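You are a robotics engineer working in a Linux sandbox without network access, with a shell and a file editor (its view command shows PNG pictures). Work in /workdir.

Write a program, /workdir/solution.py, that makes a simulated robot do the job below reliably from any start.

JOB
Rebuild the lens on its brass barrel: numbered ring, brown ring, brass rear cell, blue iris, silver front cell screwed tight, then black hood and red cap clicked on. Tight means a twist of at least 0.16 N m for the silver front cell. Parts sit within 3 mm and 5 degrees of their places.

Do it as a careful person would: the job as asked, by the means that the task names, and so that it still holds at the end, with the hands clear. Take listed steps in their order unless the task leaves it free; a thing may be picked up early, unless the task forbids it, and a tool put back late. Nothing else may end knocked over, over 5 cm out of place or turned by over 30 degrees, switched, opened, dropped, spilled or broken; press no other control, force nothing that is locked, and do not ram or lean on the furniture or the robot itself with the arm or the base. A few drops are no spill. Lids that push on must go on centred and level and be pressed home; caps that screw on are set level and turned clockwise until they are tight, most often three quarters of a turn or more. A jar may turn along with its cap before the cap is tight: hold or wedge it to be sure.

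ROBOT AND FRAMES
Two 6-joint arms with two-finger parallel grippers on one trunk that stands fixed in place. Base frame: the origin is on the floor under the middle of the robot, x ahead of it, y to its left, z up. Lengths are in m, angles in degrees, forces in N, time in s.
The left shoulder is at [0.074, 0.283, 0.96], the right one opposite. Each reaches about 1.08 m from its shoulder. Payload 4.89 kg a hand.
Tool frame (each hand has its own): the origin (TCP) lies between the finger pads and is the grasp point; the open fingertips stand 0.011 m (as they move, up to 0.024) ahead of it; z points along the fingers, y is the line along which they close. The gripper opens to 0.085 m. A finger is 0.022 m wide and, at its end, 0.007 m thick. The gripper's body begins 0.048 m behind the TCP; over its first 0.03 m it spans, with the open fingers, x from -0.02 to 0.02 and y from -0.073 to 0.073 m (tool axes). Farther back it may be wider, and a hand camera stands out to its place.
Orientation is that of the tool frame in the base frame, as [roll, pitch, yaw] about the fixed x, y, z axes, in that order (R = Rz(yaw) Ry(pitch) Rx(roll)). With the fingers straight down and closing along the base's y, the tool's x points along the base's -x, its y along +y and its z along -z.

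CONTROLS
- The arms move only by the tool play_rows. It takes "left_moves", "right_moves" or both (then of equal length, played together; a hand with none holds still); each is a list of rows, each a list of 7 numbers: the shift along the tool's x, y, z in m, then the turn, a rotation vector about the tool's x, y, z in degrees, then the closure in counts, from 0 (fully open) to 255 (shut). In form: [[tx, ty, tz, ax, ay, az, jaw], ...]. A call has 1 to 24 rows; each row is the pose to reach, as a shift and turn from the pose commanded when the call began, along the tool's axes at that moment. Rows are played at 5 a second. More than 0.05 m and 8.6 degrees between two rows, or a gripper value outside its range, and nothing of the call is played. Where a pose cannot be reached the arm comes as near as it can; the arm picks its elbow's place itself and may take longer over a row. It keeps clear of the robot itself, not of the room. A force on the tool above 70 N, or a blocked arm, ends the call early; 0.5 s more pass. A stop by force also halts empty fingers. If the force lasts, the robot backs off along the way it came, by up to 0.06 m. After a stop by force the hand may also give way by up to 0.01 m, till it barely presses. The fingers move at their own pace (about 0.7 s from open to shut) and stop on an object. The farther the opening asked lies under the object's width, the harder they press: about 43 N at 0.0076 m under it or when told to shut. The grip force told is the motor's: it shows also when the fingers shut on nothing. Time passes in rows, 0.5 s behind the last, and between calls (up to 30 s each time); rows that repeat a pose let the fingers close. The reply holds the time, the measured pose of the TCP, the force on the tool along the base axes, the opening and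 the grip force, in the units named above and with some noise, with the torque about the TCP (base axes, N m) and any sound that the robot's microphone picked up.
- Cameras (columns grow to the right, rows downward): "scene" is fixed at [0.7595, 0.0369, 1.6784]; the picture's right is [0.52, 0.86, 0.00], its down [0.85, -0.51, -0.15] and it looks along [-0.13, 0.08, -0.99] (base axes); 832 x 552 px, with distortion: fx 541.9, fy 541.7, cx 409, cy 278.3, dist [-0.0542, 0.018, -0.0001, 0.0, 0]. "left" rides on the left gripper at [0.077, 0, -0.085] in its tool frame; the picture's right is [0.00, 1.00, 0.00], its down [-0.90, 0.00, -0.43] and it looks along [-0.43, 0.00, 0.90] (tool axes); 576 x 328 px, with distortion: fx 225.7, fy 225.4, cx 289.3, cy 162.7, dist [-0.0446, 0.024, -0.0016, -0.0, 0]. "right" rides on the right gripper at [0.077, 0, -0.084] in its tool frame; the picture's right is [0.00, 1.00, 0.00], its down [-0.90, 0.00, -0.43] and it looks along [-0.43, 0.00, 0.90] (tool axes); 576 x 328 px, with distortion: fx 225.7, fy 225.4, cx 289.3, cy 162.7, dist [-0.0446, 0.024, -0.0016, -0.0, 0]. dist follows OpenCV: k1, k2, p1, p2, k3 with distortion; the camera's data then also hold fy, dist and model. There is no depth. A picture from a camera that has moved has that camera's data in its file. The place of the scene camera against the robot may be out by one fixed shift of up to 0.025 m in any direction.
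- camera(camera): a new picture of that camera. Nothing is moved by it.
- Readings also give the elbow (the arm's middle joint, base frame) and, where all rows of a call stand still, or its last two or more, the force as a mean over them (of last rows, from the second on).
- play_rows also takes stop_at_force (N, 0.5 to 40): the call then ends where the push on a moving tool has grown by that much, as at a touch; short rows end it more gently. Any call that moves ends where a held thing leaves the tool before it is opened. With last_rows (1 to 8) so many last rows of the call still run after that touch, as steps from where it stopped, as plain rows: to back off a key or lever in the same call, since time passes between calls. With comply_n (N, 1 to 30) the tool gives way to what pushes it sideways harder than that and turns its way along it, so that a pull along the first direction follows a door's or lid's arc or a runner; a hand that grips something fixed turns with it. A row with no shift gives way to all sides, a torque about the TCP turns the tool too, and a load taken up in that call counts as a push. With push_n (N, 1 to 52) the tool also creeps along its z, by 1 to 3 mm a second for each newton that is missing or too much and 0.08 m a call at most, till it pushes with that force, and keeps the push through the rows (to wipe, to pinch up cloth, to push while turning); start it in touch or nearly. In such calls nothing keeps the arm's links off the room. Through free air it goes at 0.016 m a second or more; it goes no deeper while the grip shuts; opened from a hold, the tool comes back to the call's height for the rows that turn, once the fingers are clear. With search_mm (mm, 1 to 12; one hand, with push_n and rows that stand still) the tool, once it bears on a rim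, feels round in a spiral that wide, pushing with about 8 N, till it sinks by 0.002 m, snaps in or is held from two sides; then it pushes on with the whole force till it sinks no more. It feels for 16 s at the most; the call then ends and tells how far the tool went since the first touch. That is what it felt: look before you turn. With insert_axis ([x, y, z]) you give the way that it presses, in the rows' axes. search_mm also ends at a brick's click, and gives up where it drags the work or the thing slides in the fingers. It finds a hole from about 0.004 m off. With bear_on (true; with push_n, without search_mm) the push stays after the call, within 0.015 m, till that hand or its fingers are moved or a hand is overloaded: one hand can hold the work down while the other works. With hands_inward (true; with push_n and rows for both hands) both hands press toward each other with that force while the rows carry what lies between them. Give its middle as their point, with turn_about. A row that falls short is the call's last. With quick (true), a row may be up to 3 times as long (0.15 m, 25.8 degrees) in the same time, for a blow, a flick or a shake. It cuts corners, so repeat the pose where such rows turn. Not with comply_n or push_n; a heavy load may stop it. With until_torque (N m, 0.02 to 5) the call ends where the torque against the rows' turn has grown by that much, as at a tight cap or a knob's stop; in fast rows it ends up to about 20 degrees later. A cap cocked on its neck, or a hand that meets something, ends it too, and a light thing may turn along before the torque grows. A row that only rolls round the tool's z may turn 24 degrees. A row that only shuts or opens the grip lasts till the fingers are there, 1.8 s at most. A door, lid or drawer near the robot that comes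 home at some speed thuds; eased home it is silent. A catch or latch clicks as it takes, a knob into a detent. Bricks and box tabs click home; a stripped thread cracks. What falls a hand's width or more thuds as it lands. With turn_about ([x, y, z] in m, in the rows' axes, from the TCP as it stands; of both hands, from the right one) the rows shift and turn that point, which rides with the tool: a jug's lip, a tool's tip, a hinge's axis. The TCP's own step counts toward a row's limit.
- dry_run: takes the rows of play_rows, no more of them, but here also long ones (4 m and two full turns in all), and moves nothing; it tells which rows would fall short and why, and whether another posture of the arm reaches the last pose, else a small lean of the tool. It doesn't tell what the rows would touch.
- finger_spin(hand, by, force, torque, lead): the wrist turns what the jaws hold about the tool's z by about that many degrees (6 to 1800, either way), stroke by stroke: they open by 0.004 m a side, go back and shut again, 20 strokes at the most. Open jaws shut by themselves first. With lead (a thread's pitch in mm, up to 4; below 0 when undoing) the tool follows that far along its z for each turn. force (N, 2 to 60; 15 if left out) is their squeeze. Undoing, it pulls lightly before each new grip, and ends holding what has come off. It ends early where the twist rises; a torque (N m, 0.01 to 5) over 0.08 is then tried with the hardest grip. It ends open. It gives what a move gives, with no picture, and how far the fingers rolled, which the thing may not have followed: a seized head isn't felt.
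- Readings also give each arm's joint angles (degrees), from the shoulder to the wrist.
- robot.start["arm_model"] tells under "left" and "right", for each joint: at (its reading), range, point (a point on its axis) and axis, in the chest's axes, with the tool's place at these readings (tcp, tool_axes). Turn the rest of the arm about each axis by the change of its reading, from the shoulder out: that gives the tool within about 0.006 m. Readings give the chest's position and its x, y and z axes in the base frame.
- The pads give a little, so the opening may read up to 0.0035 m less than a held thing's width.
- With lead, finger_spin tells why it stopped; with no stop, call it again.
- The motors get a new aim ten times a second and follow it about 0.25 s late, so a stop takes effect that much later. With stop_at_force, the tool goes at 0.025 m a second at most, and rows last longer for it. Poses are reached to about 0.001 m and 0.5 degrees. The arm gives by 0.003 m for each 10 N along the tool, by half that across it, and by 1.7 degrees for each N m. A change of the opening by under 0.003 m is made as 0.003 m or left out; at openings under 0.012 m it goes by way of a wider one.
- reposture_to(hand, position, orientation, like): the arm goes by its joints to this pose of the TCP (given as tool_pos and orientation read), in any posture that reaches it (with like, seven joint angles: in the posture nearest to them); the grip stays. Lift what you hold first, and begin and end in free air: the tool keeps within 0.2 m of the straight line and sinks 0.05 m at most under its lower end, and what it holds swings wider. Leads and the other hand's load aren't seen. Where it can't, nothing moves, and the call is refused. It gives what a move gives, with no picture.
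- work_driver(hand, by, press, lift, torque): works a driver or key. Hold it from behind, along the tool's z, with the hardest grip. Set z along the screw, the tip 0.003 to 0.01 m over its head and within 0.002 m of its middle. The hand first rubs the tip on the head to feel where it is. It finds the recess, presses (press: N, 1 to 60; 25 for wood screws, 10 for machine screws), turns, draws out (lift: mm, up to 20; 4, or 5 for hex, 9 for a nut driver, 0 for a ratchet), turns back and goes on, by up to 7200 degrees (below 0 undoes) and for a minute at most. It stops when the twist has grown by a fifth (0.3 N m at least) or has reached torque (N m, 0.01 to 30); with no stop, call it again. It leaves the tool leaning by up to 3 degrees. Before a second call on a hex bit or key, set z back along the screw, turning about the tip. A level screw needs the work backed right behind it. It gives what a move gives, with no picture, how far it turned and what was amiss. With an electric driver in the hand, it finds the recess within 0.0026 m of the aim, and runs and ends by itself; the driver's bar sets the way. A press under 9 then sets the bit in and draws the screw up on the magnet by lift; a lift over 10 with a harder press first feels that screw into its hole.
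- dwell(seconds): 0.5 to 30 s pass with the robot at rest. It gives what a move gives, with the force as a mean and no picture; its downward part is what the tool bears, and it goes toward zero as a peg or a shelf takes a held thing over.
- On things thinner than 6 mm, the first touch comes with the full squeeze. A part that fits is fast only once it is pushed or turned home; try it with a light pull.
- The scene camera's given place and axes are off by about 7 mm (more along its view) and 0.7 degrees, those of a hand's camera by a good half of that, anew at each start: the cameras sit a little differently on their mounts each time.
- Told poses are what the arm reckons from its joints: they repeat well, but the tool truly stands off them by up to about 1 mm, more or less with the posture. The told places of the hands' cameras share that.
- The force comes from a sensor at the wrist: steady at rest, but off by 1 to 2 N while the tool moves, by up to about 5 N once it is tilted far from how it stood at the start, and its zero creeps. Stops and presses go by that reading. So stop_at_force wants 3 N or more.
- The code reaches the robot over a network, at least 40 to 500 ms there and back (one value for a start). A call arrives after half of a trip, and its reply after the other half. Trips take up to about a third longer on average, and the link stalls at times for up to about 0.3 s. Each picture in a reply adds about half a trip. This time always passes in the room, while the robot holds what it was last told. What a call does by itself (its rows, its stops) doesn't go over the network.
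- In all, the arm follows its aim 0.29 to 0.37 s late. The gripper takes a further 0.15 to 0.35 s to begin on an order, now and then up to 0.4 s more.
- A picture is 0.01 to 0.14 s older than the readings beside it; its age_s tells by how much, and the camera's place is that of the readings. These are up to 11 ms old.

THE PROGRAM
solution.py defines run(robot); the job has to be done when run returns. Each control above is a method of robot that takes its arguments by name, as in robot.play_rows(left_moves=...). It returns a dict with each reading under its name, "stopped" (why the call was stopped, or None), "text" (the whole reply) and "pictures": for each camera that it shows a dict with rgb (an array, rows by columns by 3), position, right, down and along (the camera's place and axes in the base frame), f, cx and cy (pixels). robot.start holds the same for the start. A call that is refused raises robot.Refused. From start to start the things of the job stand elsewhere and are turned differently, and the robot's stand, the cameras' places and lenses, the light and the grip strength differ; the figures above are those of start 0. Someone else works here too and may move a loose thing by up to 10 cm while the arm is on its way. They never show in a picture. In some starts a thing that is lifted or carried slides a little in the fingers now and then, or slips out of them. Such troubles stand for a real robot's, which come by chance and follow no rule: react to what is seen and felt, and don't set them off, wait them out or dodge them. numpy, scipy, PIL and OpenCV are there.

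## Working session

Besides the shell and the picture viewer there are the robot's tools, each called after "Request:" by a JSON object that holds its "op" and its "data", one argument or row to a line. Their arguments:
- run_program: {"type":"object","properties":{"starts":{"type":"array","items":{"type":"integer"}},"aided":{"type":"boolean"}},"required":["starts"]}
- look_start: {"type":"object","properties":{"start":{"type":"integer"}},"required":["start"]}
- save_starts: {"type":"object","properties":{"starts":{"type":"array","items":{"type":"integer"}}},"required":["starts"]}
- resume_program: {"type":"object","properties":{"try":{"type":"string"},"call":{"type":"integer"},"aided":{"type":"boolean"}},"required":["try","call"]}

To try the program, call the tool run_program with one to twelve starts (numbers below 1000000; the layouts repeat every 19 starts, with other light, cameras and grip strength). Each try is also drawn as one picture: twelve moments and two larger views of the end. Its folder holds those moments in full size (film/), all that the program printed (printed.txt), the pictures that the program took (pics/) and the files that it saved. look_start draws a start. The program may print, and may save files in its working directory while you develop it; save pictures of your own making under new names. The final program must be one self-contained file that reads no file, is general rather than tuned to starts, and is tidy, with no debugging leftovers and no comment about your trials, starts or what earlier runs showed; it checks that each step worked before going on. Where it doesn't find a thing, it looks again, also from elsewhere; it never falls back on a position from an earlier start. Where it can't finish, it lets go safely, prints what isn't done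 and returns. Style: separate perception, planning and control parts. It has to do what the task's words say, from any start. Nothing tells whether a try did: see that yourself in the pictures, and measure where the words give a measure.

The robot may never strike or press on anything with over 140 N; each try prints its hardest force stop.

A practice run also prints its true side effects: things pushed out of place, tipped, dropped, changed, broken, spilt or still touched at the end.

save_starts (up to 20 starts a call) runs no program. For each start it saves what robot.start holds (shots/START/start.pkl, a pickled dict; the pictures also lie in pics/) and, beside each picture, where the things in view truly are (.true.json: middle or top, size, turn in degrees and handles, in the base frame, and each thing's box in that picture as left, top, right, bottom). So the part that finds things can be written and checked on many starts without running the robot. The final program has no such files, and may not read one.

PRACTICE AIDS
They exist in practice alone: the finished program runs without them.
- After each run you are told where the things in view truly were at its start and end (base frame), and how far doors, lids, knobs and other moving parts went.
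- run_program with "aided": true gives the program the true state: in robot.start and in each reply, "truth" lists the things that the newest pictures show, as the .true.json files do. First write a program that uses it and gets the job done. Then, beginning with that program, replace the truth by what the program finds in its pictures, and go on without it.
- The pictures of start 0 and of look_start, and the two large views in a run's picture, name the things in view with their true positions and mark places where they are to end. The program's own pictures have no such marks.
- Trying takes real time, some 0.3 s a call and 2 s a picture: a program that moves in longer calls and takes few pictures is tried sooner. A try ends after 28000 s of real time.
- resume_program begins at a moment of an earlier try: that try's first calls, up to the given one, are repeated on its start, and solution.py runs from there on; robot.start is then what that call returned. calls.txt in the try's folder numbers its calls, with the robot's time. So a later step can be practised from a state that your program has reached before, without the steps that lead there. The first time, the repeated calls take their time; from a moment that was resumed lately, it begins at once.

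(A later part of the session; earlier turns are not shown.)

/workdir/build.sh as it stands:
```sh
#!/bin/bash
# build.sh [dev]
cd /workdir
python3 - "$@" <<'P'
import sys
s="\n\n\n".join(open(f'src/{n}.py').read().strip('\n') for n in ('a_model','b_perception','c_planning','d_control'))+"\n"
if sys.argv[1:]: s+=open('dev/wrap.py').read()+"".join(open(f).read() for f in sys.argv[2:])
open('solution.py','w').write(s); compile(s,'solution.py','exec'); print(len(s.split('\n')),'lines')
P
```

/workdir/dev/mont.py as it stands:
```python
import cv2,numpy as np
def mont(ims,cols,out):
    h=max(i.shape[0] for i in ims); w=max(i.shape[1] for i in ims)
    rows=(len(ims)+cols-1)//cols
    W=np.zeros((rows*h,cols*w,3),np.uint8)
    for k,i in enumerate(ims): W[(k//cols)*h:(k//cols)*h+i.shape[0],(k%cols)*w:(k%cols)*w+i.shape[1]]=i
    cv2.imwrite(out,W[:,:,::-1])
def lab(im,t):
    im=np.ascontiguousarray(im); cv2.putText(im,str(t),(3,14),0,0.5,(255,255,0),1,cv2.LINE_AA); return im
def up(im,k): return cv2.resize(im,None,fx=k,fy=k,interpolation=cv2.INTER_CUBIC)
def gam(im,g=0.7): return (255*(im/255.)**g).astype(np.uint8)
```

```bash
cd /workdir && cat src/d_control.py
```

```text
# ---------------------------------------------------------------------------
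# Control: one arm
# ---------------------------------------------------------------------------

ROW_TURN = 7.2
CALL_ROWS = 24
SHUT = 255


class Trouble(Exception):
    """A step did not work out."""


def jaw_for(opening):
    return int(np.clip(round((85.6 * MM - opening) / (0.3355 * MM)), 0, SHUT))


class Arm:
    """An arm with its gripper and camera."""

    def __init__(self, robot, side):
        start = robot.start
        self.robot, self.side, self.reply = robot, side, start
        self.reach = Reach(start["arm_model"][side], start["chest position"], start["chest axes"])
        self.aim = self.position, self.rotation  # the commanded pose, from which rows count
        self.jaw = 0
        self.lens = None          # the camera's told offset from the TCP, in its own axes
        self.mount = np.zeros(6)  # and how it truly sits
        self.barrel = None        # the barrel's foot as this arm measures it, if it reaches it

    def read(self, name):
        return np.array(self.reply[f"{self.side}_{name}"], float)

    @property
    def opening(self):
        return float(self.read("grip_width"))

    @property
    def position(self):
        return self.read("tool_pos")

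    @property
    def rotation(self):
        return Rotation.from_euler("xyz", self.read("orientation"), degrees=True)

    @property
    def pose(self):
        axes = self.rotation.as_matrix()
        return self.reach.unwound(Pose(self.position, np.degrees(np.arctan2(-axes[0, 1], axes[1, 1])),
                                       -np.degrees(np.arcsin(axes[2, 0]))))

    def look(self):
        """A view whose camera is placed by the tool's reading."""
        picture = self.robot.camera(camera=self.side)["pictures"][self.side]
        axes = np.column_stack([picture[key] for key in ("right", "down", "along")])
        if self.lens is None:
            self.lens = (picture["position"] - self.position) @ axes
        return View({**picture, "position": self.position + axes @ self.lens}, self.mount)

    def play(self, aims, **options):
        """Play positions and rotations as rows; gives why the call was stopped, or None."""
        origin, back = self.aim[0], self.aim[1].inv()
        rows = [[*back.apply(position - origin).tolist(), *(back * rotation).as_rotvec(degrees=True).tolist(), self.jaw]
                for position, rotation in aims]
        try:
            self.reply = self.robot.play_rows(**{f"{self.side}_moves": rows}, **options)
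        except self.robot.Refused as refusal:
            raise Trouble(f"a move was refused: {refusal}") from None
        stopped = self.reply["stopped"]
        self.aim = (self.position, self.rotation) if stopped else aims[-1]
        if "left the tool" in str(stopped):
            raise Trouble("it slipped out of the fingers")
        return stopped

    def stay(self, rows=2, **options):
        return self.play([self.aim] * rows, **options)

    def move(self, target, step=30 * MM, **options):
        """Go straight to a pose in rows of at most `step`; gives why it stopped, or None."""
        start = self.pose
        count = int(max(np.linalg.norm(target.position - start.position) / step,
                        (abs(target.yaw - start.yaw) + abs(target.tilt - start.tilt)) / ROW_TURN)) + 1
        poses = [self.reach.drawn_in(start.toward(target, k / count)) for k in range(1, count + 1)]
        aims = [(pose.position, Rotation.from_matrix(pose.axes)) for pose in poses + poses[-1:]]
        for rows in np.array_split(np.arange(len(aims)), -(-len(aims) // CALL_ROWS)):
            if self.play([aims[row] for row in rows], **options):
                return self.reply["stopped"]
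        return None

    def go(self, target, **options):
        """A move through free air, where the readings also tell how far the aim has drifted."""
        for _ in range(2):
            stopped = self.move(target, **options)
            if stopped:
                raise Trouble(stopped)
            position, rotation = self.aim
            drift = self.position - position
            share = 1 if np.linalg.norm(drift) > 1.2 * MM else 0.3
            twist = Rotation.from_rotvec(share * (self.rotation * rotation.inv()).as_rotvec())
            self.aim = position + share * drift, twist * rotation
            if share < 1:
                return

    def approach(self, target):
        self.go(target, step=5 * MM, stop_at_force=6)

    def meets(self, target, step=4 * MM):
        """Go gently toward a pose; tells whether something was met on the way."""
        return bool(self.move(target, step=step, stop_at_force=4))

    def touches(self, target):
        return self.meets(target, step=1.2 * MM)

    def rise(self, floor):
        above = raised(self.pose, self.opening, floor)
        if above.position[2] > self.position[2] + 2 * MM:
            self.go(above)

    def travel(self, target, floor, opening=None):
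        """Go over a pose, upright on the way and no lower than `floor`; set the opening meanwhile."""
        self.rise(floor)
        if opening is not None:
            self.jaw = jaw_for(opening)
        over = raised(target, opening or self.opening, floor)
        for pose in (self.pose, over):
            if abs(pose.tilt) > 10:
                self.go(replace(pose, tilt=0))
        self.go(over)

    def open_to(self, opening):
        self.jaw = jaw_for(opening)
        self.stay()

    def holds(self, shape):
        return self.jaw == SHUT and abs(self.opening - 2 * shape.radius) < 4 * MM

    def over_barrel(self, height, opening):
        """The pose on the barrel's axis with the fingertips at a height over its foot."""
        return self.reach.facing(self.barrel + UP * (height + tips_ahead(opening)))

    def push(self, forces):
        """Press along the tool, harder and harder until it snaps, and ease off; tells whether it snapped."""
        snapped = False
        for force in forces:
            stopped = self.stay(8, push_n=force)
            snapped = "snap" in str(self.reply.get("heard"))
            if snapped or stopped:
                break
        self.stay(8, push_n=2)
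        self.aim = self.position, self.aim[1]
        return snapped


# ---------------------------------------------------------------------------
# Control: the job
# ---------------------------------------------------------------------------

BENCH_MIDDLE = np.array([0.75, 0.0, BENCH_Z])
TIGHT = 0.27  # N m, well over what the job asks
TRIES = 7


class Job:
    """The state of the work and its steps."""

    def __init__(self, robot):
        self.robot = robot
        self.arms = {side: Arm(robot, side) for side in ("left", "right")}
        self.arm = None              # the one at work; the other is parked
        self.barrel = BENCH_MIDDLE
        self.stack = BARREL.height   # height of the barrel with what is on it
        self.scene_error = np.zeros(3)
        self.clutter = None          # what the scene camera last showed, but for the parts
        self.places = {}             # how the parts on the bench were last seen
        self.known_bench = []        # all spots where something has stood
        self.bumps = []              # posts where the hand met something unseen
        self.grasp = None            # how the part in work is held
        self.on_barrel = False       # whether it is thought to be there

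    @property
    def floor(self):
        """The height above which the hand may travel."""
        return self.barrel[2] + self.stack + 30 * MM

    # -- getting ready ------------------------------------------------------

    def park(self, arm):
        arm.travel(arm.pose, self.floor + 30 * MM) if False else arm.rise(self.floor + 30 * MM)
        arm.go(arm.reach.facing(arm.reach.base + [0.45, 0, 0.12]), step=40 * MM)

    def use(self, arm):
        if self.arm not in (None, arm):
            self.park(self.arm)
        self.arm = arm
        return arm

    def scene_view(self):
        if self.arm:
            self.park(self.arm)
        view = View(self.robot.camera(camera="scene")["pictures"]["scene"])
        view.position = view.position - self.scene_error
        return view

    def survey(self):
        """Find the barrel and, roughly, the parts."""
        for arm in self.arms.values():
            self.park(arm)
        view = self.scene_view()
        seen = find_shape(view, BARREL, BENCH_MIDDLE, 0.5)
        if not seen:
            raise Trouble("the barrel was not found")
        self.barrel = seen.foot
        for arm in sorted(self.arms.values(), key=lambda arm: arm.reach.spare(arm.reach.facing(self.barrel))):
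            self.gauge(self.use(arm))
        self.scene_error = (seen.foot - self.barrel) * [1, 1, 0]
        view.position = view.position - self.scene_error
        self.clutter = Clutter(view)
        self.known_bench.append(self.barrel)
        for part in PARTS:
            seen = find_shape(view, part.shape, self.barrel, 0.45, not_at=self.barrel)
            if seen:
                self.note(part, Placing(seen.foot))

    def gauge(self, arm):
        """Measure the barrel's place and the camera's mount against each other."""
        arm.travel(arm.reach.facing(self.barrel), self.floor + 30 * MM, WIDEST)
        seen = find_shape(arm.look(), BARREL, self.barrel, 80 * MM, spread=(5 * MM,) * 3)
        if not seen:
            raise Trouble("the hand camera does not show the barrel")
        foot = np.array([*seen.foot[:2], self.barrel[2]])
        views = []
        for height, side, turn in ((90, 50, 100), (15, 0, 100), (15, 0, -100), (90, -50, -100), (90, 0, 0), (15, 0, 0)):
            pose = arm.reach.facing(foot + UP * (self.stack + height * MM + tips_ahead(WIDEST))).turned(turn)
            arm.go(pose.moved(pose.axes[:, 1] * side * MM))
            views.append(arm.look())
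        foot, mount, match = calibrate(views, foot)
        if match > 0.5 and arm.reach.allows(arm.reach.facing(foot + UP * 0.15), spare=12 * MM):
            arm.barrel = foot
            top = self.feel_top(22 * MM, BARREL.height, 15 * MM)
            foot, mount, match = calibrate(views, foot + UP * (top - BARREL.height))
            arm.barrel = foot
        if match < 0.5:
            raise Trouble("the barrel could not be measured")
        self.barrel, arm.mount = foot, mount

    def feel_top(self, gap, height, leeway):
        """Lower the fingertips on the stack; gives where they bear, or None if not near `height`."""
        arm = self.arm
        arm.travel(arm.over_barrel(height, gap), arm.barrel[2] + max(height, self.stack) + leeway, gap)
        if arm.meets(arm.over_barrel(height + 4 * MM, gap), 2.5 * MM) or arm.touches(arm.over_barrel(height - leeway, gap)):
            return arm.position[2] - tips_ahead(arm.opening) - arm.barrel[2]
        return None

    # -- finding a part -----------------------------------------------------

    def note(self, part, placing):
        self.places[part] = placing
        self.known_bench.append(placing.spot)
        self.clutter.without(part.shape, placing)

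    def hints(self, part):
        """Places worth a look, the likeliest first."""
        if part in self.places:
            yield self.places[part].spot
        seen = find_shape(self.scene_view(), part.shape, self.barrel, 0.45, not_at=self.barrel)
        if seen:
            yield seen.foot

    def look_at(self, part, hint, extra):
        def unfitness(arm):
            spare = arm.reach.spare(arm.reach.facing(hint + UP * 70 * MM))
            return spare < 8 * MM or arm.barrel is None, spare < 8 * MM or arm is not self.arm, -spare

        arm = self.use(min(self.arms.values(), key=unfitness))
        arm.travel(arm.reach.facing(hint), self.floor + extra, WIDEST)
        view = arm.look()
        seen = find_shape(view, part.shape, np.array([*hint[:2], self.barrel[2]]), 0.14, not_at=self.barrel)
        return seen and Placing(seen.foot), view

    def locate(self, part):
        """Note how the part rests; gives what else is seen around it."""
        for hint in self.hints(part):
            for extra in (20 * MM, 150 * MM):
                seen, view = self.look_at(part, hint, extra)
                if seen and np.linalg.norm(seen.spot - hint) > 30 * MM:
                    seen, view = self.look_at(part, seen.spot, 20 * MM)
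                if seen:
                    self.note(part, seen)
                    return Clutter(view).without(part.shape, seen)
        raise Trouble("it was not found")

    def look_again(self, part):
        seen = find_shape(self.arm.look(), part.shape, self.places[part].spot, 10 * MM)
        return seen and Placing(seen.foot)

    # -- taking a part and putting it down ----------------------------------

    def planner(self, part, clutter):
        x, y, z = self.barrel
        others = [(*placing.spot[:2], other.shape.radius, z + other.shape.height)
                  for other, placing in self.places.items() if other is not part]
        posts = np.array([(x, y, 28 * MM, z + self.stack), (x, y, 38 * MM, z + 12 * MM), *others, *self.bumps])
        return Planner(part, {side: arm.reach for side, arm in self.arms.items()},
                       [side for side, arm in self.arms.items() if arm.barrel is not None], posts, clutter, z)

    def ranked(self, grasps):
        return sorted(grasps, key=lambda grasp: grasp.cost + (grasp.side != self.arm.side))

    def pick(self, part, grasp):
        """Grip the part on the bench, after a last look from close by."""
        arm, planned = self.use(self.arms[grasp.side]), self.places[part]
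        arm.travel(grasp.pose, self.floor, 2 * part.shape.radius + GRIP_MARGIN)
        hover = UP * (35 + max(grasp.pose.tilt, 0)) * MM
        arm.approach(grasp.pose.moved(hover))
        seen = self.look_again(part)
        if not seen:
            raise Trouble("it is no longer where it was seen")
        self.places[part] = seen
        pose = grasp.pose.moved(seen.spot - planned.spot)
        if np.linalg.norm(seen.spot - planned.spot) > 2 * MM:
            arm.approach(pose.moved(hover))
        if arm.meets(pose, 3 * MM):
            tips = [arm.pose.place(finger_points(arm.opening, side))[:6].mean(0) for side in (1, -1)]
            self.bumps += [(x, y, 5 * MM, z) for x, y, z in tips]
            raise Trouble("a finger met something")
        arm.open_to(0)
        if not arm.holds(part.shape):
            raise Trouble("the fingers did not close on it")
        hold = arm.rotation.inv().apply(seen.middle(part.shape) - arm.position) * [1, 0, 1]
        self.grasp = replace(grasp, hold=hold)

    def put_down(self, part, pose, placing):
        """Carry the held part to a place on the bench and let go."""
        arm = self.arm
        arm.travel(pose, self.floor)
        if arm.meets(pose.moved(UP * 12 * MM)):
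            self.bumps.append((*placing.spot[:2], part.shape.radius, arm.position[2]))
            raise Trouble("something is in the way of putting it down")
        arm.touches(pose.moved(UP * -8 * MM))
        arm.open_to(2 * part.shape.radius + GRIP_MARGIN)
        self.note(part, placing)

    def rearrange(self, part):
        """Turn the part a quarter turn toward upright, or shift it to where it is easier to take."""
        planner = self.planner(part, self.clutter)
        placing = self.places[part]
        spots = planner.free_spots(np.array(self.known_bench))
        for grasp in self.ranked(planner.turning_grasps(placing) + planner.shifting_grasps(placing))[:12]:
            goal = planner.putting_down(grasp, spots)
            if goal:
                self.pick(part, grasp)
                return self.put_down(part, *goal)
        raise Trouble("there is no way to take it and put it down")

    def take(self, part):
        """End with the part upright in the fingers of an arm that reaches the barrel."""
        for _ in range(6):
            clutter = self.locate(part)
            grasps = self.ranked(self.planner(part, clutter).fitting_grasps(self.places[part]))
            if grasps:
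                return self.pick(part, grasps[0])
            self.rearrange(part)
        raise Trouble("it could not be brought upright within reach")

    # -- fitting a part -----------------------------------------------------

    def held_foot(self, part):
        return self.arm.position + self.arm.rotation.apply(self.grasp.hold) - UP * part.shape.height / 2

    def check_hold(self, part):
        """See whether the part has slid along the fingers, and allow for that."""
        arm = self.arm
        if not arm.holds(part.shape):
            raise Trouble("it slipped out of the fingers")
        shift = find_slide(arm.look(), part.shape, self.held_foot(part))
        self.grasp = replace(self.grasp, hold=self.grasp.hold + arm.rotation.inv().apply(shift) * [1, 0, 1])

    def set_on(self, part):
        """Carry the held part over the barrel, lower it to where it rests and let go."""
        arm = self.arm
        upright = arm.reach.facing(arm.barrel)

        def with_foot_at(height):
            return upright.moved(UP * (height + part.shape.height / 2) - upright.axes @ self.grasp.hold)

        def is_over(height):
            return self.held_foot(part)[2] > arm.barrel[2] + height

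        for width in (3, 3, 6):
            arm.travel(upright, self.floor)
            self.check_hold(part)
            if not arm.meets(with_foot_at(self.stack + 8 * MM)):
                arm.touches(with_foot_at(part.rest - 4 * MM))
            if is_over(part.rest + 2.5 * MM):
                arm.stay(4, push_n=8, search_mm=width)
            if is_over(part.rest + 2.5 * MM):
                self.check_hold(part)
            if not is_over((part.rest + part.entry) / 2):
                arm.open_to(2 * part.shape.radius + GRIP_MARGIN)
                self.places.pop(part, None)
                self.on_barrel = True
                return
        raise Trouble("it does not go on")

    def gap_to_seat(self, part):
        """How far over its seat the part is felt to stand."""
        top = part.seat + part.shape.height
        felt = self.feel_top(part.feel_gap, top, 8 * MM)
        if felt is None or felt < top - 2 * MM:
            self.on_barrel = False
            raise Trouble("it is not on the barrel")
        return felt - top

    def tighten(self, grip_pose):
        """With the hardest grip, turn on by small steps; tells whether the twist has reached its mark."""
        arm = self.arm
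        arm.open_to(arm.opening + GRIP_MARGIN)
        arm.go(grip_pose)
        idle = arm.read("moment")[2]
        arm.open_to(0)
        for turned in np.arange(1.5, 46, 1.5):
            arm.move(grip_pose.turned(-turned))
            if arm.read("moment")[2] - idle >= TIGHT:
                return True
        return False

    def screw(self, part):
        """Turn the part clockwise, stroke by stroke, until it is tight."""
        arm, width = self.arm, 2 * part.shape.radius
        middle = arm.over_barrel(part.rest + 5 * MM, width)
        arm.open_to(width + GRIP_MARGIN)
        arm.approach(replace(middle, yaw=arm.pose.yaw))
        for _ in range(10):
            arm.go(middle.turned(155))
            idle = arm.read("moment")[2]
            arm.open_to(width - 4.5 * MM)
            stiff = arm.move(middle.turned(-155), push_n=4, until_torque=0.1) or arm.read("moment")[2] - idle > 0.12
            tight = stiff and self.tighten(middle)
            arm.open_to(width + GRIP_MARGIN)
            if tight:
                return
        raise Trouble("it did not come tight")

    def click(self, part):
        """Press the part home; tells whether it was heard to snap."""
        arm = self.arm
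        height, gap = part.ledge
        pose = arm.over_barrel(part.rest + height + 1.5 * MM, gap)
        arm.travel(pose, arm.barrel[2] + part.rest + part.shape.height + 8 * MM, gap + GRIP_MARGIN if gap else 0)
        arm.approach(pose)
        arm.open_to(0)
        snapped = arm.push((20, 30, 40, 52))
        if gap:
            arm.open_to(gap + GRIP_MARGIN)
        return snapped

    def fit(self, part):
        """One attempt at a part, from where things stand."""
        if not self.on_barrel:
            self.take(part)
            self.set_on(part)
        limit = 1.5 * MM
        if part.fixing == "screw":
            self.screw(part)
        if part.fixing == "click" and not self.click(part):
            limit = 0.5 * MM
        gap = self.gap_to_seat(part)
        if gap > limit:
            raise Trouble(f"it stands {gap / MM:.1f} mm over its seat")
        self.stack = max(self.stack, part.seat + part.shape.height)
        self.on_barrel, self.bumps = False, []

    def recover(self, part):
        """Leave the hand empty and clear."""
        arm = self.arm
        arm.open_to(min(WIDEST, max(arm.opening, 2 * part.shape.radius + GRIP_MARGIN)))
        arm.rise(self.floor)

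    def run(self):
        """Gives the parts that could not be fitted."""
        self.survey()
        for index, part in enumerate(PARTS):
            for _ in range(4):
                try:
                    self.fit(part)
                    break
                except Trouble as trouble:
                    print(f"{part.name}: {trouble}")
                    self.recover(part)
            else:
                return PARTS[index:]
        return ()


def run(robot):
    job = Job(robot)
    left = job.run()
    job.park(job.arm)
    print("Not done: " + ", ".join(part.name for part in left) if left else "The lens is rebuilt.")
```

```bash
cd /workdir && cat dev/wrap.py && cat dev/exp_turn.py && cat dev/lib.py && cat dev/show.sh && cat dev/t_crop.py && ls runs
```

```text
# ======================= DEV WRAPPER =======================
import pickle as _pk, time as _tm, traceback as _tb
_F = None
_NOTE = [None]
_print = print
def print(*a):
    _F.write(' '.join(map(str, a)) + '\n')
    if not str(a[0]).startswith(' '): _print(*a)
_LOG = dict(calls=[], pics=[], fits=[])
_NAMES = dict(zip([p.name for p in PARTS], ['numbered aperture ring','brown focus ring','brass rear cell','blue iris','silver front cell','short black hood','red slip cap']))
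class _Proxy:
    def __init__(s, robot):
        s.r = robot; s.start = robot.start; s.Refused = robot.Refused; s.n = 0; s.last = robot.start; s.truth = {}; s.told = {}
    def __getattr__(s, name):
        def call(**kw):
            r = getattr(s.r, name)(**kw); s.n += 1
            for t in r.get('truth') or []:
                if t['name'] in _NAMES.values():
                    s.truth[t['name']] = t
            if name == 'camera':
                p = dict(r['pictures'][kw['camera']]); p['rgb'] = cv2.imencode('.png', p['rgb'])[1]
                _LOG['pics'].append(dict(n=s.n, note=_NOTE[0], cam=kw['camera'], pic=p, truth=r.get('truth'), state={k: v for k, v in s.last.items() if k not in ('pictures', 'text', 'truth')}))
                print(f'   #{s.n} camera {kw["camera"]} pic {len(_LOG["pics"])-1}')
            else:
                s.last = r
                h = 'left' if 'left_moves' in kw or kw.get('hand') == 'left' else 'right'
                o = {k: v for k, v in kw.items() if 'moves' not in k}
                m = kw.get(h + '_moves', [[0] * 7])
                ex = [l for l in r['text'].split('\n') if not any(k in l for k in ('tool_pos','orientation:','wrist_force','moment:','grip_width','grasp_force','joint angles','elbow:','chest','time_s','joints allow','right_mean','left_mean','stopped in'))]
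                print(f'   #{s.n} t{r["time_s"]:.0f} {h[0]} {len(m)}x{np.round(np.array(m[-1][:3])*1e3,1).tolist()}{np.round(m[-1][3:]).astype(int).tolist()} {o or ""} ->', np.round(np.array(r[h+'_tool_pos'])*1e3,1).tolist(), r[h+'_orientation'], 'F', r[h+'_wrist_force'], 'M', r[h+'_moment'], 'w', round(r[h+'_grip_width']*1e3,1), r[h+'_grasp_force'], (r['stopped'] or '')[:150], ex or '')
            return r
        return call
def _fmt(v):
    if isinstance(v, np.ndarray): return str(np.round(v * 1e3, 2).tolist())
    if isinstance(v, Sighting): return f'S({_fmt(v.foot)} lean {v.lean:.1f} m {v.match:.2f})'
    if isinstance(v, Placing): return f'L({_fmt(v.spot)} l{v.lean:.0f} y{v.yaw:.0f})'
    if isinstance(v, Grasp): return f'G({v.side} {_fmt(v.pose)} hold {_fmt(v.hold)} l{v.lean} end {v.end_tilt} c{v.cost:.1f})'
    if isinstance(v, Pose): return f'P({_fmt(v.position)} y{v.yaw:.0f} t{v.tilt:.0f})'
    if isinstance(v, (Shape, Part)): return v.name
    if isinstance(v, Arm): return v.side
    if isinstance(v, (View, Job, Clutter)): return type(v).__name__
    if isinstance(v, (tuple, list)): return '(' + ','.join(map(_fmt, v)) + ')'
    if isinstance(v, float): return f'{v:.4g}'
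    return str(v)
def _spy(f, name, before=False):
    def g(*a, **k):
        if before: print(f' > {name}', _fmt(a[1:]))
        t0 = _tm.process_time(); r = f(*a, **k)
        tr = ''
        sh = [x for x in a if isinstance(x, Shape)]
        if sh and _NAMES.get(sh[0].name) in _P.truth:
            t = _P.truth[_NAMES[sh[0].name]]; tr = f'  TRUTH {t["centre"]} z {t["foot_top_z"]} tilt {t["tilt"]}'
        if not before: _LOG['fits'].append(dict(name=name, pic=len(_LOG['pics']) - 1, shape=sh and sh[0].name, args=[x for x in a if isinstance(x, np.ndarray)], mount=getattr(a[0], '_mount', None), res=getattr(r, '__dict__', r if isinstance(r, np.ndarray) else None)))
        if not before or r is not None: print(f' < {name}', '' if before else _fmt(a[1:3]), '=', _fmt(r), f'({_tm.process_time()-t0:.1f}s)', tr)
        return r
    return g
for _n in ('find_shape', 'find_slide', 'calibrate', 'find_part', 'find_lying'):
    if _n in globals(): globals()[_n] = _spy(globals()[_n], _n)
for _n, _f in list(vars(Job).items()):
    if callable(_f) and _n not in ('__init__', 'planner', 'ranked', 'held_foot', 'hints', 'use', 'run', 'park') and not _n.startswith('_'):
        setattr(Job, _n, _spy(_f, _n, True))
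_remount = View.remount
def _rm(self, mount): self._mount = np.array(mount); _remount(self, mount)
View.remount = _rm
_run = run
def run(robot):
    global _P, _F
    _F = open('log.txt', 'w')
    _P = _Proxy(robot)
    try:
        _run(_P)
    except Exception:
        print(_tb.format_exc())
    finally:
        _F.close(); _pk.dump(_LOG, open('log.pkl', 'wb'))

# experiment: turn parts over, dead-reckoned, and photograph them
_again = Job.look_again
def _run(robot):
    job = Job(robot); job.survey()
    for part in PARTS:
      try:
        job.locate(part)
        job.places[part] = replace(job.places[part], lean=180)
        Job.look_again = lambda self, part: (self.arm.look(), self.places[part])[1]
        for _ in range(5):
            before = job.places[part].lean
            job.rearrange(part); pl = job.places[part]; arm = job.arm
            if abs(pl.lean) == abs(before): continue
            _NOTE[0] = dict(part=part.name, spot=pl.spot, lean=180 - abs(pl.lean) if not pl.lean else -pl.lean, yaw=pl.yaw, mount=arm.mount, side=arm.side)
            for turn, extra, back in ((0, 20, 0), (100, 20, 0), (-100, 60, 0.06), (None, 0, 0.02)):
                pose = arm.reach.facing(pl.spot)
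                if turn is None:
                    pose = min((arm.reach.unwound(replace(pose, yaw=pl.yaw + k)) for k in (0, 180)), key=lambda p: abs(p.yaw - pose.yaw))
                else: pose = pose.turned(turn)
                arm.travel(pose.moved(pose.axes[:, 0] * back), job.floor + extra * MM, WIDEST); arm.look()
            job.scene_view(); _NOTE[0] = None
            if pl.lean == 0: break
      except Trouble as t:
        print(part.name, t); job.recover(part); job.places.pop(part, None)
    job.park(job.arm)
import sys,json,pickle,time,glob; sys.path.insert(0,'/workdir/dev')
exec("\n".join(open(f'/workdir/src/{n}.py').read() for n in ('a_model','b_perception','c_planning')))
from mont import *
np.set_printoptions(precision=2,suppress=True,linewidth=200)
NAMES=dict(zip([p.name for p in PARTS], ['numbered aperture ring','brown focus ring','brass rear cell','blue iris','silver front cell','short black hood','red slip cap']))
SHAPES={p.name:p.shape for p in PARTS}; SHAPES[BARREL.name]=BARREL
def load(run):
    L=pickle.load(open(f'/workdir/runs/{run}'+'/log.pkl','rb'))
    for p in L['pics']: p['pic']['rgb']=cv2.imdecode(p['pic']['rgb'],1)
    return L
def tool(p):
    s=p['state']; h=p['cam']
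    return np.array(s[h+'_tool_pos']), Rotation.from_euler('xyz',s[h+'_orientation'],degrees=True).as_matrix()
#!/bin/bash
# show.sh RUN FROM TO : calls FROM..TO compactly
f=/workdir/runs/$1/log.txt; [ -f $f ] || f=/workdir/runs/$1/printed.txt
awk -v a="$2" -v b="$3" '/^   #/{n=substr($1,2)+0} n>=a && n<=b' $f | grep -v -e plan_grasp -e look_at -e '[<>] locate' -e gap_to_seat -e ' camera ' | sed -e "s/{'stop_at_force': \([0-9]*\)}/sf\1/" -e 's/ (\(left\|right\) hand): the force on the tool changed.*//' -e 's/ (0\.[0-9]s)//' -e 's/, /,/g' -e 's/^ *//' -e 's/\[0.0,0.0,0.0\]//' | cut -c1-${4:-230}
exec(open('/workdir/dev/lib.py').read())
def crops(run,name,cond,size=45,k=5,maxn=6):
    L=load(run); ims=[]
    for i,p in enumerate(L['pics']):
        t=[t for t in p['truth'] or [] if t['name']==NAMES[name]]
        if not t or not cond(t[0]): continue
        t=t[0]; v=View(p['pic']); c=v.project(np.array(t['centre'],float))
        if not v.shows(c): continue
        s=size if p['cam']!='scene' else size//2
        im=cv2.getRectSubPix(p['pic']['rgb'],(2*s,2*s),tuple(map(float,c)))
        ims.append(lab(gam(up(im,k*size/s*0.7)),f"{run[4:]} {i} {p['cam'][0]} t{t['tilt']} d{np.linalg.norm(v.position-t['centre'])*1e3:.0f}"))
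    return ims[:maxn]
if __name__=='__main__':
    ims=[]
    for r in ('012_start9','013_start1','013_start18'):
        ims+=crops(r+'/',"brass rear cell",lambda t:t['tilt']>20,maxn=3) if 0 else crops(r,"brass rear cell",lambda t:t['tilt']>20,maxn=3)
    ims+=crops('013_start5',"blue iris",lambda t:t['tilt']>20,maxn=6)
    mont(ims,5,'/tmp/m.png')
002_start0
003_start0
004_start0
005_start0
006_start0
007_start0
010_start0
011_start0
012_start0
012_start4
012_start5
012_start9
013_start1
013_start10
013_start11
013_start16
013_start18
013_start2
013_start3
013_start4
013_start5
013_start6
013_start7
013_start8
```

```bash
cd /workdir && ./build.sh dev dev/exp_turn.py && cat dev/mont.py
```

```text
1274 lines
import cv2,numpy as np
def mont(ims,cols,out):
    h=max(i.shape[0] for i in ims); w=max(i.shape[1] for i in ims)
    rows=(len(ims)+cols-1)//cols
    W=np.zeros((rows*h,cols*w,3),np.uint8)
    for k,i in enumerate(ims): W[(k//cols)*h:(k//cols)*h+i.shape[0],(k%cols)*w:(k%cols)*w+i.shape[1]]=i
    cv2.imwrite(out,W[:,:,::-1])
def lab(im,t):
    im=np.ascontiguousarray(im); cv2.putText(im,str(t),(3,14),0,0.5,(255,255,0),1,cv2.LINE_AA); return im
def up(im,k): return cv2.resize(im,None,fx=k,fy=k,interpolation=cv2.INTER_CUBIC)
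def gam(im,g=0.7): return (255*(im/255.)**g).astype(np.uint8)
```

Request:
{"op": "run_program", "data": {
  "starts": [0,4,9,25],
  "aided": true
}}

```text
start 0: the program ran to its end; ended at 577 s after 267 calls; force stops 0; side effects: none; picture: runs/014_start0/film.png
truly, at the start (base frame, m): numbered aperture ring middle [0.711, 0.03, 0.746], turned -18.0 degrees; brown focus ring middle [0.872, 0.069, 0.75], turned -27.0 degrees; brass rear cell middle [0.898, -0.02, 0.749], turned -135.0 degrees; blue iris middle [0.546, 0.147, 0.747], turned -65.0 degrees; silver front cell middle [0.643, 0.249, 0.755], turned -147.0 degrees; short black hood middle [0.802, -0.058, 0.752], turned -38.0 degrees; red slip cap middle [0.745, 0.222, 0.746], turned -57.0 degrees; drying dish middle [0.799, 0.333, 0.761], turned -45.0 degrees; silica gel jar lid middle [0.926, 0.474, 0.84], turned -30.0 degrees; silica gel jar middle [0.926, 0.474, 0.792], turned -30.0 degrees
truly, at the end (base frame, m): 
truly, parts that move: lens cleaner pump head slides from 0 (shut) to 5 (open) mm: -0 at the start, -0 to -0 on the way, -0 at the end; grey filter case lid turns from 0 (shut) to 125 (open) degrees: -0 at the start, -0 to -0 on the way, -0 at the end
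numbered ring it slipped out of the fingers
brown ring it slipped out of the fingers
brass rear cell it slipped out of the fingers
blue iris the fingers did not close on it
silver front cell something is in the way of putting it down

start 4: the program ran to its end; ended at 1042 s after 465 calls; force stops 0; side effects: none; picture: runs/014_start4/film.png
truly, at the start (base frame, m): numbered aperture ring middle [0.744, 0.082, 0.746], turned 161.0 degrees; brown focus ring middle [0.811, 0.009, 0.75], turned -60.0 degrees; brass rear cell middle [1.05, -0.131, 0.749], turned 54.0 degrees; blue iris middle [0.66, 0.143, 0.747], turned -40.0 degrees; silver front cell middle [0.705, 0.255, 0.755], turned 20.0 degrees; short black hood middle [0.952, 0.066, 0.752], turned 92.0 degrees; red slip cap middle [0.806, 0.233, 0.746], turned -41.0 degrees; drying dish middle [0.87, 0.332, 0.761], turned -45.0 degrees
truly, at the end (base frame, m): numbered aperture ring middle [0.748, 0.147, 0.746], turned -116.0 degrees; brown focus ring middle [0.814, -0.009, 0.75], turned -132.0 degrees; brass rear cell middle [0.82, 0.009, 0.769], turned -24.0 degrees; blue iris middle [0.908, -0.082, 0.747], turned 95.0 degrees; silver front cell middle [0.909, -0.046, 0.765], turned -180.0 degrees; short black hood middle [0.702, 0.239, 0.752], turned -82.0 degrees; red slip cap middle [0.81, 0.23, 0.746], turned -64.0 degrees
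truly, parts that move: lens cleaner pump head slides from 0 (shut) to 5 (open) mm: -0 at the start, -0 to -0 on the way, -0 at the end; grey filter case lid turns from 0 (shut) to 125 (open) degrees: -0 at the start, -0 to -0 on the way, -0 at the end; wide-angle lens focus ring turns from 0 (shut) to 120 (open) degrees: 0 at the start, 0 to 0 on the way, 0 at the end
brown ring it slipped out of the fingers
brass rear cell something is in the way of putting it down
blue iris it slipped out of the fingers

start 9: the program ran to its end; ended at 887 s after 375 calls; force stops 0; side effects: none; picture: runs/014_start9/film.png
truly, at the start (base frame, m): numbered aperture ring middle [0.484, 0.058, 0.746], turned 27.0 degrees; brown focus ring middle [0.783, -0.042, 0.75], turned -40.0 degrees; brass rear cell middle [0.876, -0.135, 0.749], turned 35.0 degrees; blue iris middle [0.479, 0.157, 0.747], turned 136.0 degrees; silver front cell middle [0.528, 0.222, 0.755], turned -55.0 degrees; short black hood middle [0.652, -0.062, 0.752], turned 76.0 degrees; red slip cap middle [0.591, 0.138, 0.746], turned -55.0 degrees; silica gel jar lid middle [0.785, 0.403, 0.84], turned -30.0 degrees; silica gel jar middle [0.785, 0.403, 0.792], turned -30.0 degrees; drying dish middle [0.658, 0.262, 0.761], turned -45.0 degrees; lens cleaner pump head middle [0.976, 0.24, 0.875], slid to -0.0 (shut 0.0, open 0.005)
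truly, at the end (base frame, m): 
truly, parts that move: lens cleaner pump head slides from 0 (shut) to 5 (open) mm: -0 at the start, -0 to -0 on the way, -0 at the end; grey filter case lid turns from 0 (shut) to 125 (open) degrees: -0 at the start, -0 to -0 on the way, -0 at the end
numbered ring it slipped out of the fingers
brass rear cell it slipped out of the fingers

start 25: the program ran to its end; ended at 924 s after 433 calls; force stops 0; side effects: none; picture: runs/014_start25/film.png
truly, at the start (base frame, m): numbered aperture ring middle [0.589, 0.012, 0.746], turned -34.0 degrees; brown focus ring middle [0.877, -0.064, 0.75], turned -24.0 degrees; brass rear cell middle [0.877, -0.164, 0.749], turned -48.0 degrees; blue iris middle [0.54, 0.087, 0.747], turned -40.0 degrees; silver front cell middle [0.638, 0.181, 0.755], turned -52.0 degrees; short black hood middle [0.767, -0.142, 0.752], turned -73.0 degrees; red slip cap middle [0.67, 0.101, 0.746], turned -32.0 degrees; drying dish middle [0.764, 0.227, 0.761], turned -45.0 degrees; silica gel jar lid middle [0.891, 0.368, 0.84], turned -30.0 degrees; silica gel jar middle [0.891, 0.368, 0.792], turned -30.0 degrees
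truly, at the end (base frame, m): numbered aperture ring middle [0.579, 0.006, 0.768], turned 45.0 degrees; brown focus ring middle [0.651, -0.045, 0.75], turned -160.0 degrees; brass rear cell middle [0.848, -0.094, 0.749], turned 75.0 degrees; blue iris middle [0.55, 0.078, 0.747], turned -97.0 degrees; silver front cell middle [0.633, 0.175, 0.755], turned -12.0 degrees; short black hood middle [0.741, -0.137, 0.768], turned -120.0 degrees; red slip cap middle [0.64, 0.104, 0.746], turned -179.0 degrees
truly, parts that move: lens cleaner pump head slides from 0 (shut) to 5 (open) mm: -0 at the start, -0 to -0 on the way, -0 at the end; grey filter case lid turns from 0 (shut) to 125 (open) degrees: -0 at the start, -0 to -0 on the way, -0 at the end
numbered ring a finger met something
black hood a finger met something
```

```bash
cd /workdir && ls runs | tail -5 && for s in 0 4 9 25; do echo == $s; grep -n -e '^ > rearrange' -e '^ > put_down' -e '^ > pick' -e '^[a-z]' runs/014_start$s/log.txt | cut -c1-200; done
```

```text
013_start8
014_start0
014_start25
014_start4
014_start9
== 0
94: > rearrange (numbered ring)
95: > pick (numbered ring,G(left P([708.95, 26.23, 764.31] y60 t40) hold [8.0, 0.0, 16.91] l140 end -50 c0.6))
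103: > put_down (numbered ring,P([661.13, 91.05, 772.96] y-60 t-50),L([652.09, 106.72, 740.22] l90 y300))
107:numbered ring it slipped out of the fingers
119: > rearrange (brown ring)
120: > pick (brown ring,G(right P([872.84, 63.83, 764.28] y105 t40) hold [5.0, 0.0, 14.16] l140 end -50 c0.8))
131: > put_down (brown ring,P([659.12, 94.55, 773.49] y-60 t-50),L([652.09, 106.72, 740.22] l90 y300))
133:brown ring it slipped out of the fingers
146: > rearrange (brass rear cell)
147: > pick (brass rear cell,G(right P([898.3, -35.37, 767.69] y90 t40) hold [0.0, 0.0, 23.46] l140 end -50 c0.6))
155: > put_down (brass rear cell,P([667.43, 139.36, 766.3] y-105 t-50),L([672.09, 156.72, 740.22] l90 y255))
160:brass rear cell it slipped out of the fingers
174: > rearrange (blue iris)
175: > pick (blue iris,G(left P([557.23, 150.11, 766.01] y15 t-50) hold [-7.0, 0.0, 20.89] l-130 end 40 c0.6))
182: > put_down (blue iris,P([623.94, 151.59, 767.22] y-15 t40),L([642.09, 146.72, 740.22] l-90 y345))
208: > rearrange (blue iris)
209: > pick (blue iris,G(left P([652.88, 143.83, 769.06] y-15 t-30) hold [3.0, 0.0, 17.14] l-60 end 40 c0.4))
216:blue iris the fingers did not close on it
230: > rearrange (silver front cell)
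231: > pick (silver front cell,G(left P([639.95, 245.06, 764.99] y45 t40) hold [2.0, 0.0, 10.75] l140 end -50 c0.5))
239: > put_down (silver front cell,P([640.33, 161.48, 771.6] y30 t-50),L([632.09, 156.72, 740.22] l90 y30))
245:silver front cell something is in the way of putting it down
259: > rearrange (black hood)
260: > pick (black hood,G(left P([805.09, -52.97, 764.52] y-120 t40) hold [4.0, 0.0, 12.7] l140 end -50 c0.6))
268: > put_down (black hood,P([845.94, -3.93, 772.62] y-120 t-50),L([852.09, 6.72, 740.22] l90 y240))
295: > rearrange (black hood)
296: > pick (black hood,G(left P([854.17, 10.34, 778.99] y-120 t20) hold [0.0, 0.0, 12.2] l70 end -50 c0.6))
303: > put_down (black hood,P([843.99, 2.05, 768.68] y-150 t-50),L([852.09, 6.72, 740.22] l0 y210))
338: > rearrange (red cap)
339: > pick (red cap,G(left P([740.51, 223.72, 764.46] y-15 t40) hold [8.0, 0.0, 17.49] l140 end -50 c0.5))
347: > put_down (red cap,P([740.0, 231.52, 773.14] y15 t-50),L([722.09, 226.72, 740.22] l90 y15))
373: > rearrange (red cap)
374: > pick (red cap,G(left P([715.7, 225.01, 777.47] y-165 t-30) hold [1.0, 0.0, 11.49] l-60 end 40 c0.8))
382: > put_down (red cap,P([720.37, 233.12, 764.53] y-75 t40),L([722.09, 226.72, 740.22] l0 y285))
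== 4
94: > rearrange (numbered ring)
95: > pick (numbered ring,G(left P([739.42, 82.45, 764.32] y0 t40) hold [8.0, 0.0, 16.91] l140 end -50 c0.4))
103: > put_down (numbered ring,P([745.82, 131.38, 772.97] y-105 t-50),L([750.5, 148.86, 740.23] l90 y255))
130: > rearrange (numbered ring)
131: > pick (numbered ring,G(left P([751.58, 152.88, 779.65] y-105 t20) hold [0.0, 0.0, 12.16] l70 end -50 c0.4))
138: > put_down (numbered ring,P([742.43, 144.2, 763.26] y-150 t-50),L([750.5, 148.86, 740.23] l0 y210))
172: > rearrange (brown ring)
173: > pick (brown ring,G(left P([810.06, 3.86, 764.29] y75 t40) hold [5.0, 0.0, 14.16] l140 end -50 c0.6))
181: > put_down (brown ring,P([910.5, -27.08, 773.5] y90 t-50),L([910.5, -41.14, 740.23] l90 y90))
207: > rearrange (brown ring)
208: > pick (brown ring,G(right P([910.5, -45.21, 779.42] y90 t20) hold [0.0, 0.0, 11.91] l70 end -50 c0.4))
217: > put_down (brown ring,P([835.06, -9.04, 766.86] y-60 t-50),L([830.5, -1.14, 740.23] l0 y300))
221:brown ring it slipped out of the fingers
233: > rearrange (brass rear cell)
234: > pick (brass rear cell,G(right P([1035.22, -133.0, 767.7] y15 t40) hold [0.0, 0.0, 23.46] l140 end -50 c0.6))
242: > put_down (brass rear cell,P([930.5, -49.11, 766.31] y-90 t-50),L([930.5, -31.14, 740.23] l90 y270))
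269: > rearrange (brass rear cell)
270: > pick (brass rear cell,G(left P([930.5, -17.34, 767.67] y90 t-40) hold [0.0, 0.0, 21.46] l-50 end 40 c0.7))
279: > put_down (brass rear cell,P([807.17, 5.29, 767.94] y15 t40),L([820.5, 8.86, 740.23] l0 y15))
285:brass rear cell something is in the way of putting it down
299: > rearrange (blue iris)
300: > pick (blue iris,G(left P([650.91, 148.0, 767.21] y-30 t40) hold [5.0, 0.0, 21.89] l140 end -50 c0.5))
308: > put_down (blue iris,P([909.78, -31.15, 765.97] y90 t-50),L([909.78, -51.14, 740.23] l90 y90))
334: > rearrange (blue iris)
335: > pick (blue iris,G(left P([909.78, -43.94, 768.19] y90 t-30) hold [0.0, 0.0, 14.39] l120 end -30 c3.5))
342: > put_down (blue iris,P([889.78, 16.06, 768.19] y90 t-30),L([889.78, 8.86, 740.23] l90 y90))
344:blue iris it slipped out of the fingers
357: > rearrange (silver front cell)
358: > pick (silver front cell,G(left P([700.11, 254.95, 765.0] y0 t40) hold [2.0, 0.0, 10.75] l140 end -50 c0.5))
366: > put_down (silver front cell,P([909.78, -31.62, 771.61] y90 t-50),L([909.78, -41.14, 740.23] l90 y90))
392: > rearrange (silver front cell)
393: > pick (silver front cell,G(left P([909.78, -31.92, 776.2] y90 t-30) hold [3.0, 0.0, 13.25] l120 end -30 c3.7))
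402: > put_down (silver front cell,P([909.78, -31.92, 776.2] y90 t-30),L([909.78, -41.14, 740.23] l90 y90))
411: > rearrange (silver front cell)
412: > pick (silver front cell,G(left P([909.78, -31.92, 776.2] y90 t-30) hold [3.0, 0.0, 13.25] l120 end -30 c3.7))
421: > put_down (silver front cell,P([909.78, -31.92, 776.2] y90 t-30),L([909.78, -41.14, 740.23] l90 y90))
430: > rearrange (silver front cell)
431: > pick (silver front cell,G(left P([909.78, -31.92, 776.2] y90 t-30) hold [3.0, 0.0, 13.25] l120 end -30 c3.7))
440: > put_down (silver front cell,P([909.78, -31.92, 776.2] y90 t-30),L([909.78, -41.14, 740.23] l90 y90))
449: > rearrange (silver front cell)
450: > pick (silver front cell,G(left P([909.78, -31.92, 776.2] y90 t-30) hold [3.0, 0.0, 13.25] l120 end -30 c3.7))
459: > put_down (silver front cell,P([909.78, -31.92, 776.2] y90 t-30),L([909.78, -41.14, 740.23] l90 y90))
478: > rearrange (black hood)
479: > pick (black hood,G(left P([952.96, 66.22, 764.34] y-180 t-15) hold [-5.0, 0.0, 11.2] l-165 end -15 c3.6))
487: > put_down (black hood,P([698.11, 237.9, 764.34] y30 t-15),L([699.78, 238.86, 740.23] l-180 y30))
497: > rearrange (black hood)
498: > pick (black hood,G(left P([696.18, 235.25, 764.53] y45 t40) hold [4.0, 0.0, 12.7] l140 end -50 c0.5))
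508: > put_down (black hood,P([712.09, 238.86, 772.63] y0 t-50),L([699.78, 238.86, 740.23] l90 y0))
534: > rearrange (black hood)
535: > pick (black hood,G(left P([695.61, 238.86, 779.0] y0 t20) hold [0.0, 0.0, 12.2] l70 end -50 c0.2))
542: > put_down (black hood,P([709.13, 238.86, 768.69] y0 t-50),L([699.78, 238.86, 740.23] l0 y0))
576: > rearrange (red cap)
577: > pick (red cap,G(left P([802.96, 236.6, 764.47] y-45 t40) hold [8.0, 0.0, 17.49] l140 end -50 c0.5))
585: > put_down (red cap,P([793.72, 238.13, 773.14] y150 t-50),L([809.78, 228.86, 740.23] l90 y150))
612: > rearrange (red cap)
613: > pick (red cap,G(left P([815.51, 225.55, 777.48] y-30 t-30) hold [1.0, 0.0, 11.49] l-60 end 40 c0.4))
620: > put_down (red cap,P([808.07, 235.26, 764.54] y-75 t40),L([809.78, 228.86, 740.23] l0 y285))
== 9
107: > rearrange (numbered ring)
108: > pick (numbered ring,G(left P([479.7, 59.48, 764.52] y-15 t40) hold [8.0, 0.0, 16.91] l140 end -50 c0.5))
116: > put_down (numbered ring,P([513.86, 38.59, 773.16] y-75 t-50),L([509.18, 56.07, 740.42] l90 y285))
120:numbered ring it slipped out of the fingers
132: > rearrange (brown ring)
133: > pick (brown ring,G(left P([780.7, -46.31, 764.48] y60 t40) hold [5.0, 0.0, 14.16] l140 end -50 c0.6))
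141: > put_down (brown ring,P([762.15, -76.1, 773.69] y-120 t-50),L([769.18, -63.93, 740.42] l90 y240))
170: > rearrange (brown ring)
171: > pick (brown ring,G(left P([771.21, -60.4, 779.61] y-120 t20) hold [0.0, 0.0, 11.91] l70 end -50 c0.6))
179: > put_down (brown ring,P([794.61, -71.83, 767.05] y-120 t-50),L([799.18, -63.93, 740.42] l0 y240))
216: > rearrange (brass rear cell)
217: > pick (brass rear cell,G(right P([865.19, -145.22, 767.9] y45 t40) hold [0.0, 0.0, 23.46] l140 end -50 c0.6))
225: > put_down (brass rear cell,P([531.89, 88.16, 766.5] y45 t-50),L([519.18, 75.45, 740.42] l90 y45))
227:brass rear cell it slipped out of the fingers
240: > rearrange (blue iris)
241: > pick (blue iris,G(right P([473.31, 148.43, 767.41] y60 t40) hold [5.0, 0.0, 21.89] l140 end -50 c0.5))
249: > put_down (blue iris,P([525.74, 85.44, 766.16] y30 t-50),L([508.43, 75.45, 740.42] l90 y30))
275: > rearrange (blue iris)
276: > pick (blue iris,G(right P([500.77, 71.02, 771.47] y30 t20) hold [-3.0, 0.0, 17.64] l70 end -50 c0.3))
283: > put_down (blue iris,P([518.47, 81.24, 765.94] y30 t-50),L([508.43, 75.45, 740.42] l0 y30))
317: > rearrange (silver front cell)
318: > pick (silver front cell,G(right P([523.06, 224.69, 765.19] y-30 t40) hold [2.0, 0.0, 10.75] l140 end -50 c0.6))
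326: > put_down (silver front cell,P([497.95, 175.45, 771.8] y0 t-50),L([488.43, 175.45, 740.42] l90 y0))
352: > rearrange (silver front cell)
353: > pick (silver front cell,G(right P([480.91, 175.45, 778.32] y0 t20) hold [-3.0, 0.0, 13.75] l70 end -50 c0.4))
360: > put_down (silver front cell,P([497.04, 175.45, 774.78] y0 t-50),L([488.43, 175.45, 740.42] l0 y0))
394: > rearrange (black hood)
395: > pick (black hood,G(right P([658.41, -64.19, 763.81] y-15 t-50) hold [-4.0, 0.0, 12.95] l-130 end 40 c0.6))
402: > put_down (black hood,P([678.57, -80.25, 775.07] y30 t40),L([688.43, -74.55, 740.42] l-90 y30))
428: > rearrange (black hood)
429: > pick (black hood,G(right P([693.28, -71.75, 777.42] y30 t-30) hold [0.0, 0.0, 11.2] l-60 end 40 c0.4))
436: > put_down (black hood,P([681.23, -74.55, 769.62] y0 t40),L([688.43, -74.55, 740.42] l0 y0))
471: > rearrange (red cap)
472: > pick (red cap,G(right P([586.38, 136.53, 764.66] y15 t40) hold [8.0, 0.0, 17.49] l140 end -50 c1.5))
480: > put_down (red cap,P([576.34, 160.65, 773.34] y-15 t-50),L([558.43, 165.45, 740.42] l90 y345))
506: > rearrange (red cap)
507: > pick (red cap,G(right P([553.48, 166.78, 779.38] y-15 t20) hold [-1.0, 0.0, 12.24] l70 end -50 c0.3))
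514: > put_down (red cap,P([602.25, 141.63, 763.92] y135 t-50),L([608.43, 135.45, 740.42] l0 y135))
== 25
107: > rearrange (numbered ring)
108: > pick (numbered ring,G(left P([585.37, 15.09, 764.33] y-30 t40) hold [8.0, 0.0, 16.91] l140 end -50 c0.5))
116: > put_down (numbered ring,P([614.25, 15.29, 772.98] y-45 t-50),L([601.46, 28.08, 740.24] l90 y315))
143: > rearrange (numbered ring)
144: > pick (numbered ring,G(left P([598.51, 31.03, 779.66] y-45 t20) hold [0.0, 0.0, 12.16] l70 end -50 c0.2))
151:numbered ring a finger met something
166: > rearrange (brown ring)
167: > pick (brown ring,G(right P([877.72, -69.28, 764.3] y105 t40) hold [5.0, 0.0, 14.16] l140 end -50 c0.6))
175: > put_down (brown ring,P([847.82, -85.5, 773.51] y-105 t-50),L([851.46, -71.92, 740.24] l90 y255))
202: > rearrange (brown ring)
203: > pick (brown ring,G(left P([852.51, -67.98, 779.43] y-105 t20) hold [0.0, 0.0, 11.91] l70 end -50 c0.6))
212: > put_down (brown ring,P([649.09, -50.73, 766.86] y-105 t-50),L([651.46, -41.92, 740.24] l0 y255))
248: > rearrange (brass rear cell)
249: > pick (brass rear cell,G(right P([863.72, -172.27, 767.71] y30 t40) hold [0.0, 0.0, 23.46] l140 end -50 c0.5))
257: > put_down (brass rear cell,P([856.11, -112.09, 766.32] y-75 t-50),L([851.46, -94.73, 740.24] l90 y285))
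284: > rearrange (brass rear cell)
285: > pick (brass rear cell,G(right P([848.87, -85.09, 768.53] y105 t-30) hold [0.0, 0.0, 19.96] l-60 end 40 c0.6))
293: > put_down (brass rear cell,P([838.62, -94.73, 768.22] y0 t40),L([851.46, -94.73, 740.24] l0 y0))
327: > rearrange (blue iris)
328: > pick (blue iris,G(right P([530.96, 91.08, 767.22] y-30 t40) hold [5.0, 0.0, 21.89] l140 end -50 c0.6))
336: > put_down (blue iris,P([555.0, 94.57, 765.98] y75 t-50),L([549.83, 75.27, 740.24] l90 y75))
363: > rearrange (blue iris)
364: > pick (blue iris,G(right P([547.54, 66.72, 771.29] y75 t20) hold [-3.0, 0.0, 17.64] l70 end -50 c0.4))
371: > put_down (blue iris,P([552.83, 86.46, 765.75] y75 t-50),L([549.83, 75.27, 740.24] l0 y75))
405: > rearrange (silver front cell)
406: > pick (silver front cell,G(right P([642.19, 177.05, 765.01] y150 t40) hold [2.0, 0.0, 10.75] l140 end -50 c0.7))
414: > put_down (silver front cell,P([638.08, 170.51, 771.61] y-30 t-50),L([629.83, 175.27, 740.24] l90 y330))
441: > rearrange (silver front cell)
442: > pick (silver front cell,G(right P([623.32, 179.03, 778.13] y-30 t20) hold [-3.0, 0.0, 13.75] l70 end -50 c0.4))
449: > put_down (silver front cell,P([637.28, 170.97, 774.6] y-30 t-50),L([629.83, 175.27, 740.24] l0 y330))
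483: > rearrange (black hood)
484: > pick (black hood,G(right P([760.79, -142.82, 764.54] y0 t40) hold [4.0, 0.0, 12.7] l140 end -50 c0.4))
492: > put_down (black hood,P([760.49, -130.88, 772.64] y-30 t-50),L([749.83, -124.73, 740.24] l90 y330))
518: > rearrange (black hood)
519: > pick (black hood,G(right P([746.22, -122.64, 779.0] y-30 t20) hold [0.0, 0.0, 12.2] l70 end -50 c0.3))
525:black hood a finger met something
539: > rearrange (red cap)
540: > pick (red cap,G(right P([665.59, 92.66, 763.31] y-120 t-50) hold [-8.0, 0.0, 17.49] l-130 end 40 c1.5))
547: > put_down (red cap,P([674.79, 133.96, 776.29] y-30 t40),L([689.83, 125.27, 740.24] l-90 y330))
573: > rearrange (red cap)
574: > pick (red cap,G(right P([694.27, 122.71, 779.2] y150 t20) hold [-1.0, 0.0, 12.24] l70 end -50 c0.4))
582: > put_down (red cap,P([639.83, 96.53, 763.74] y-90 t-50),L([639.83, 105.27, 740.24] l0 y270))
```

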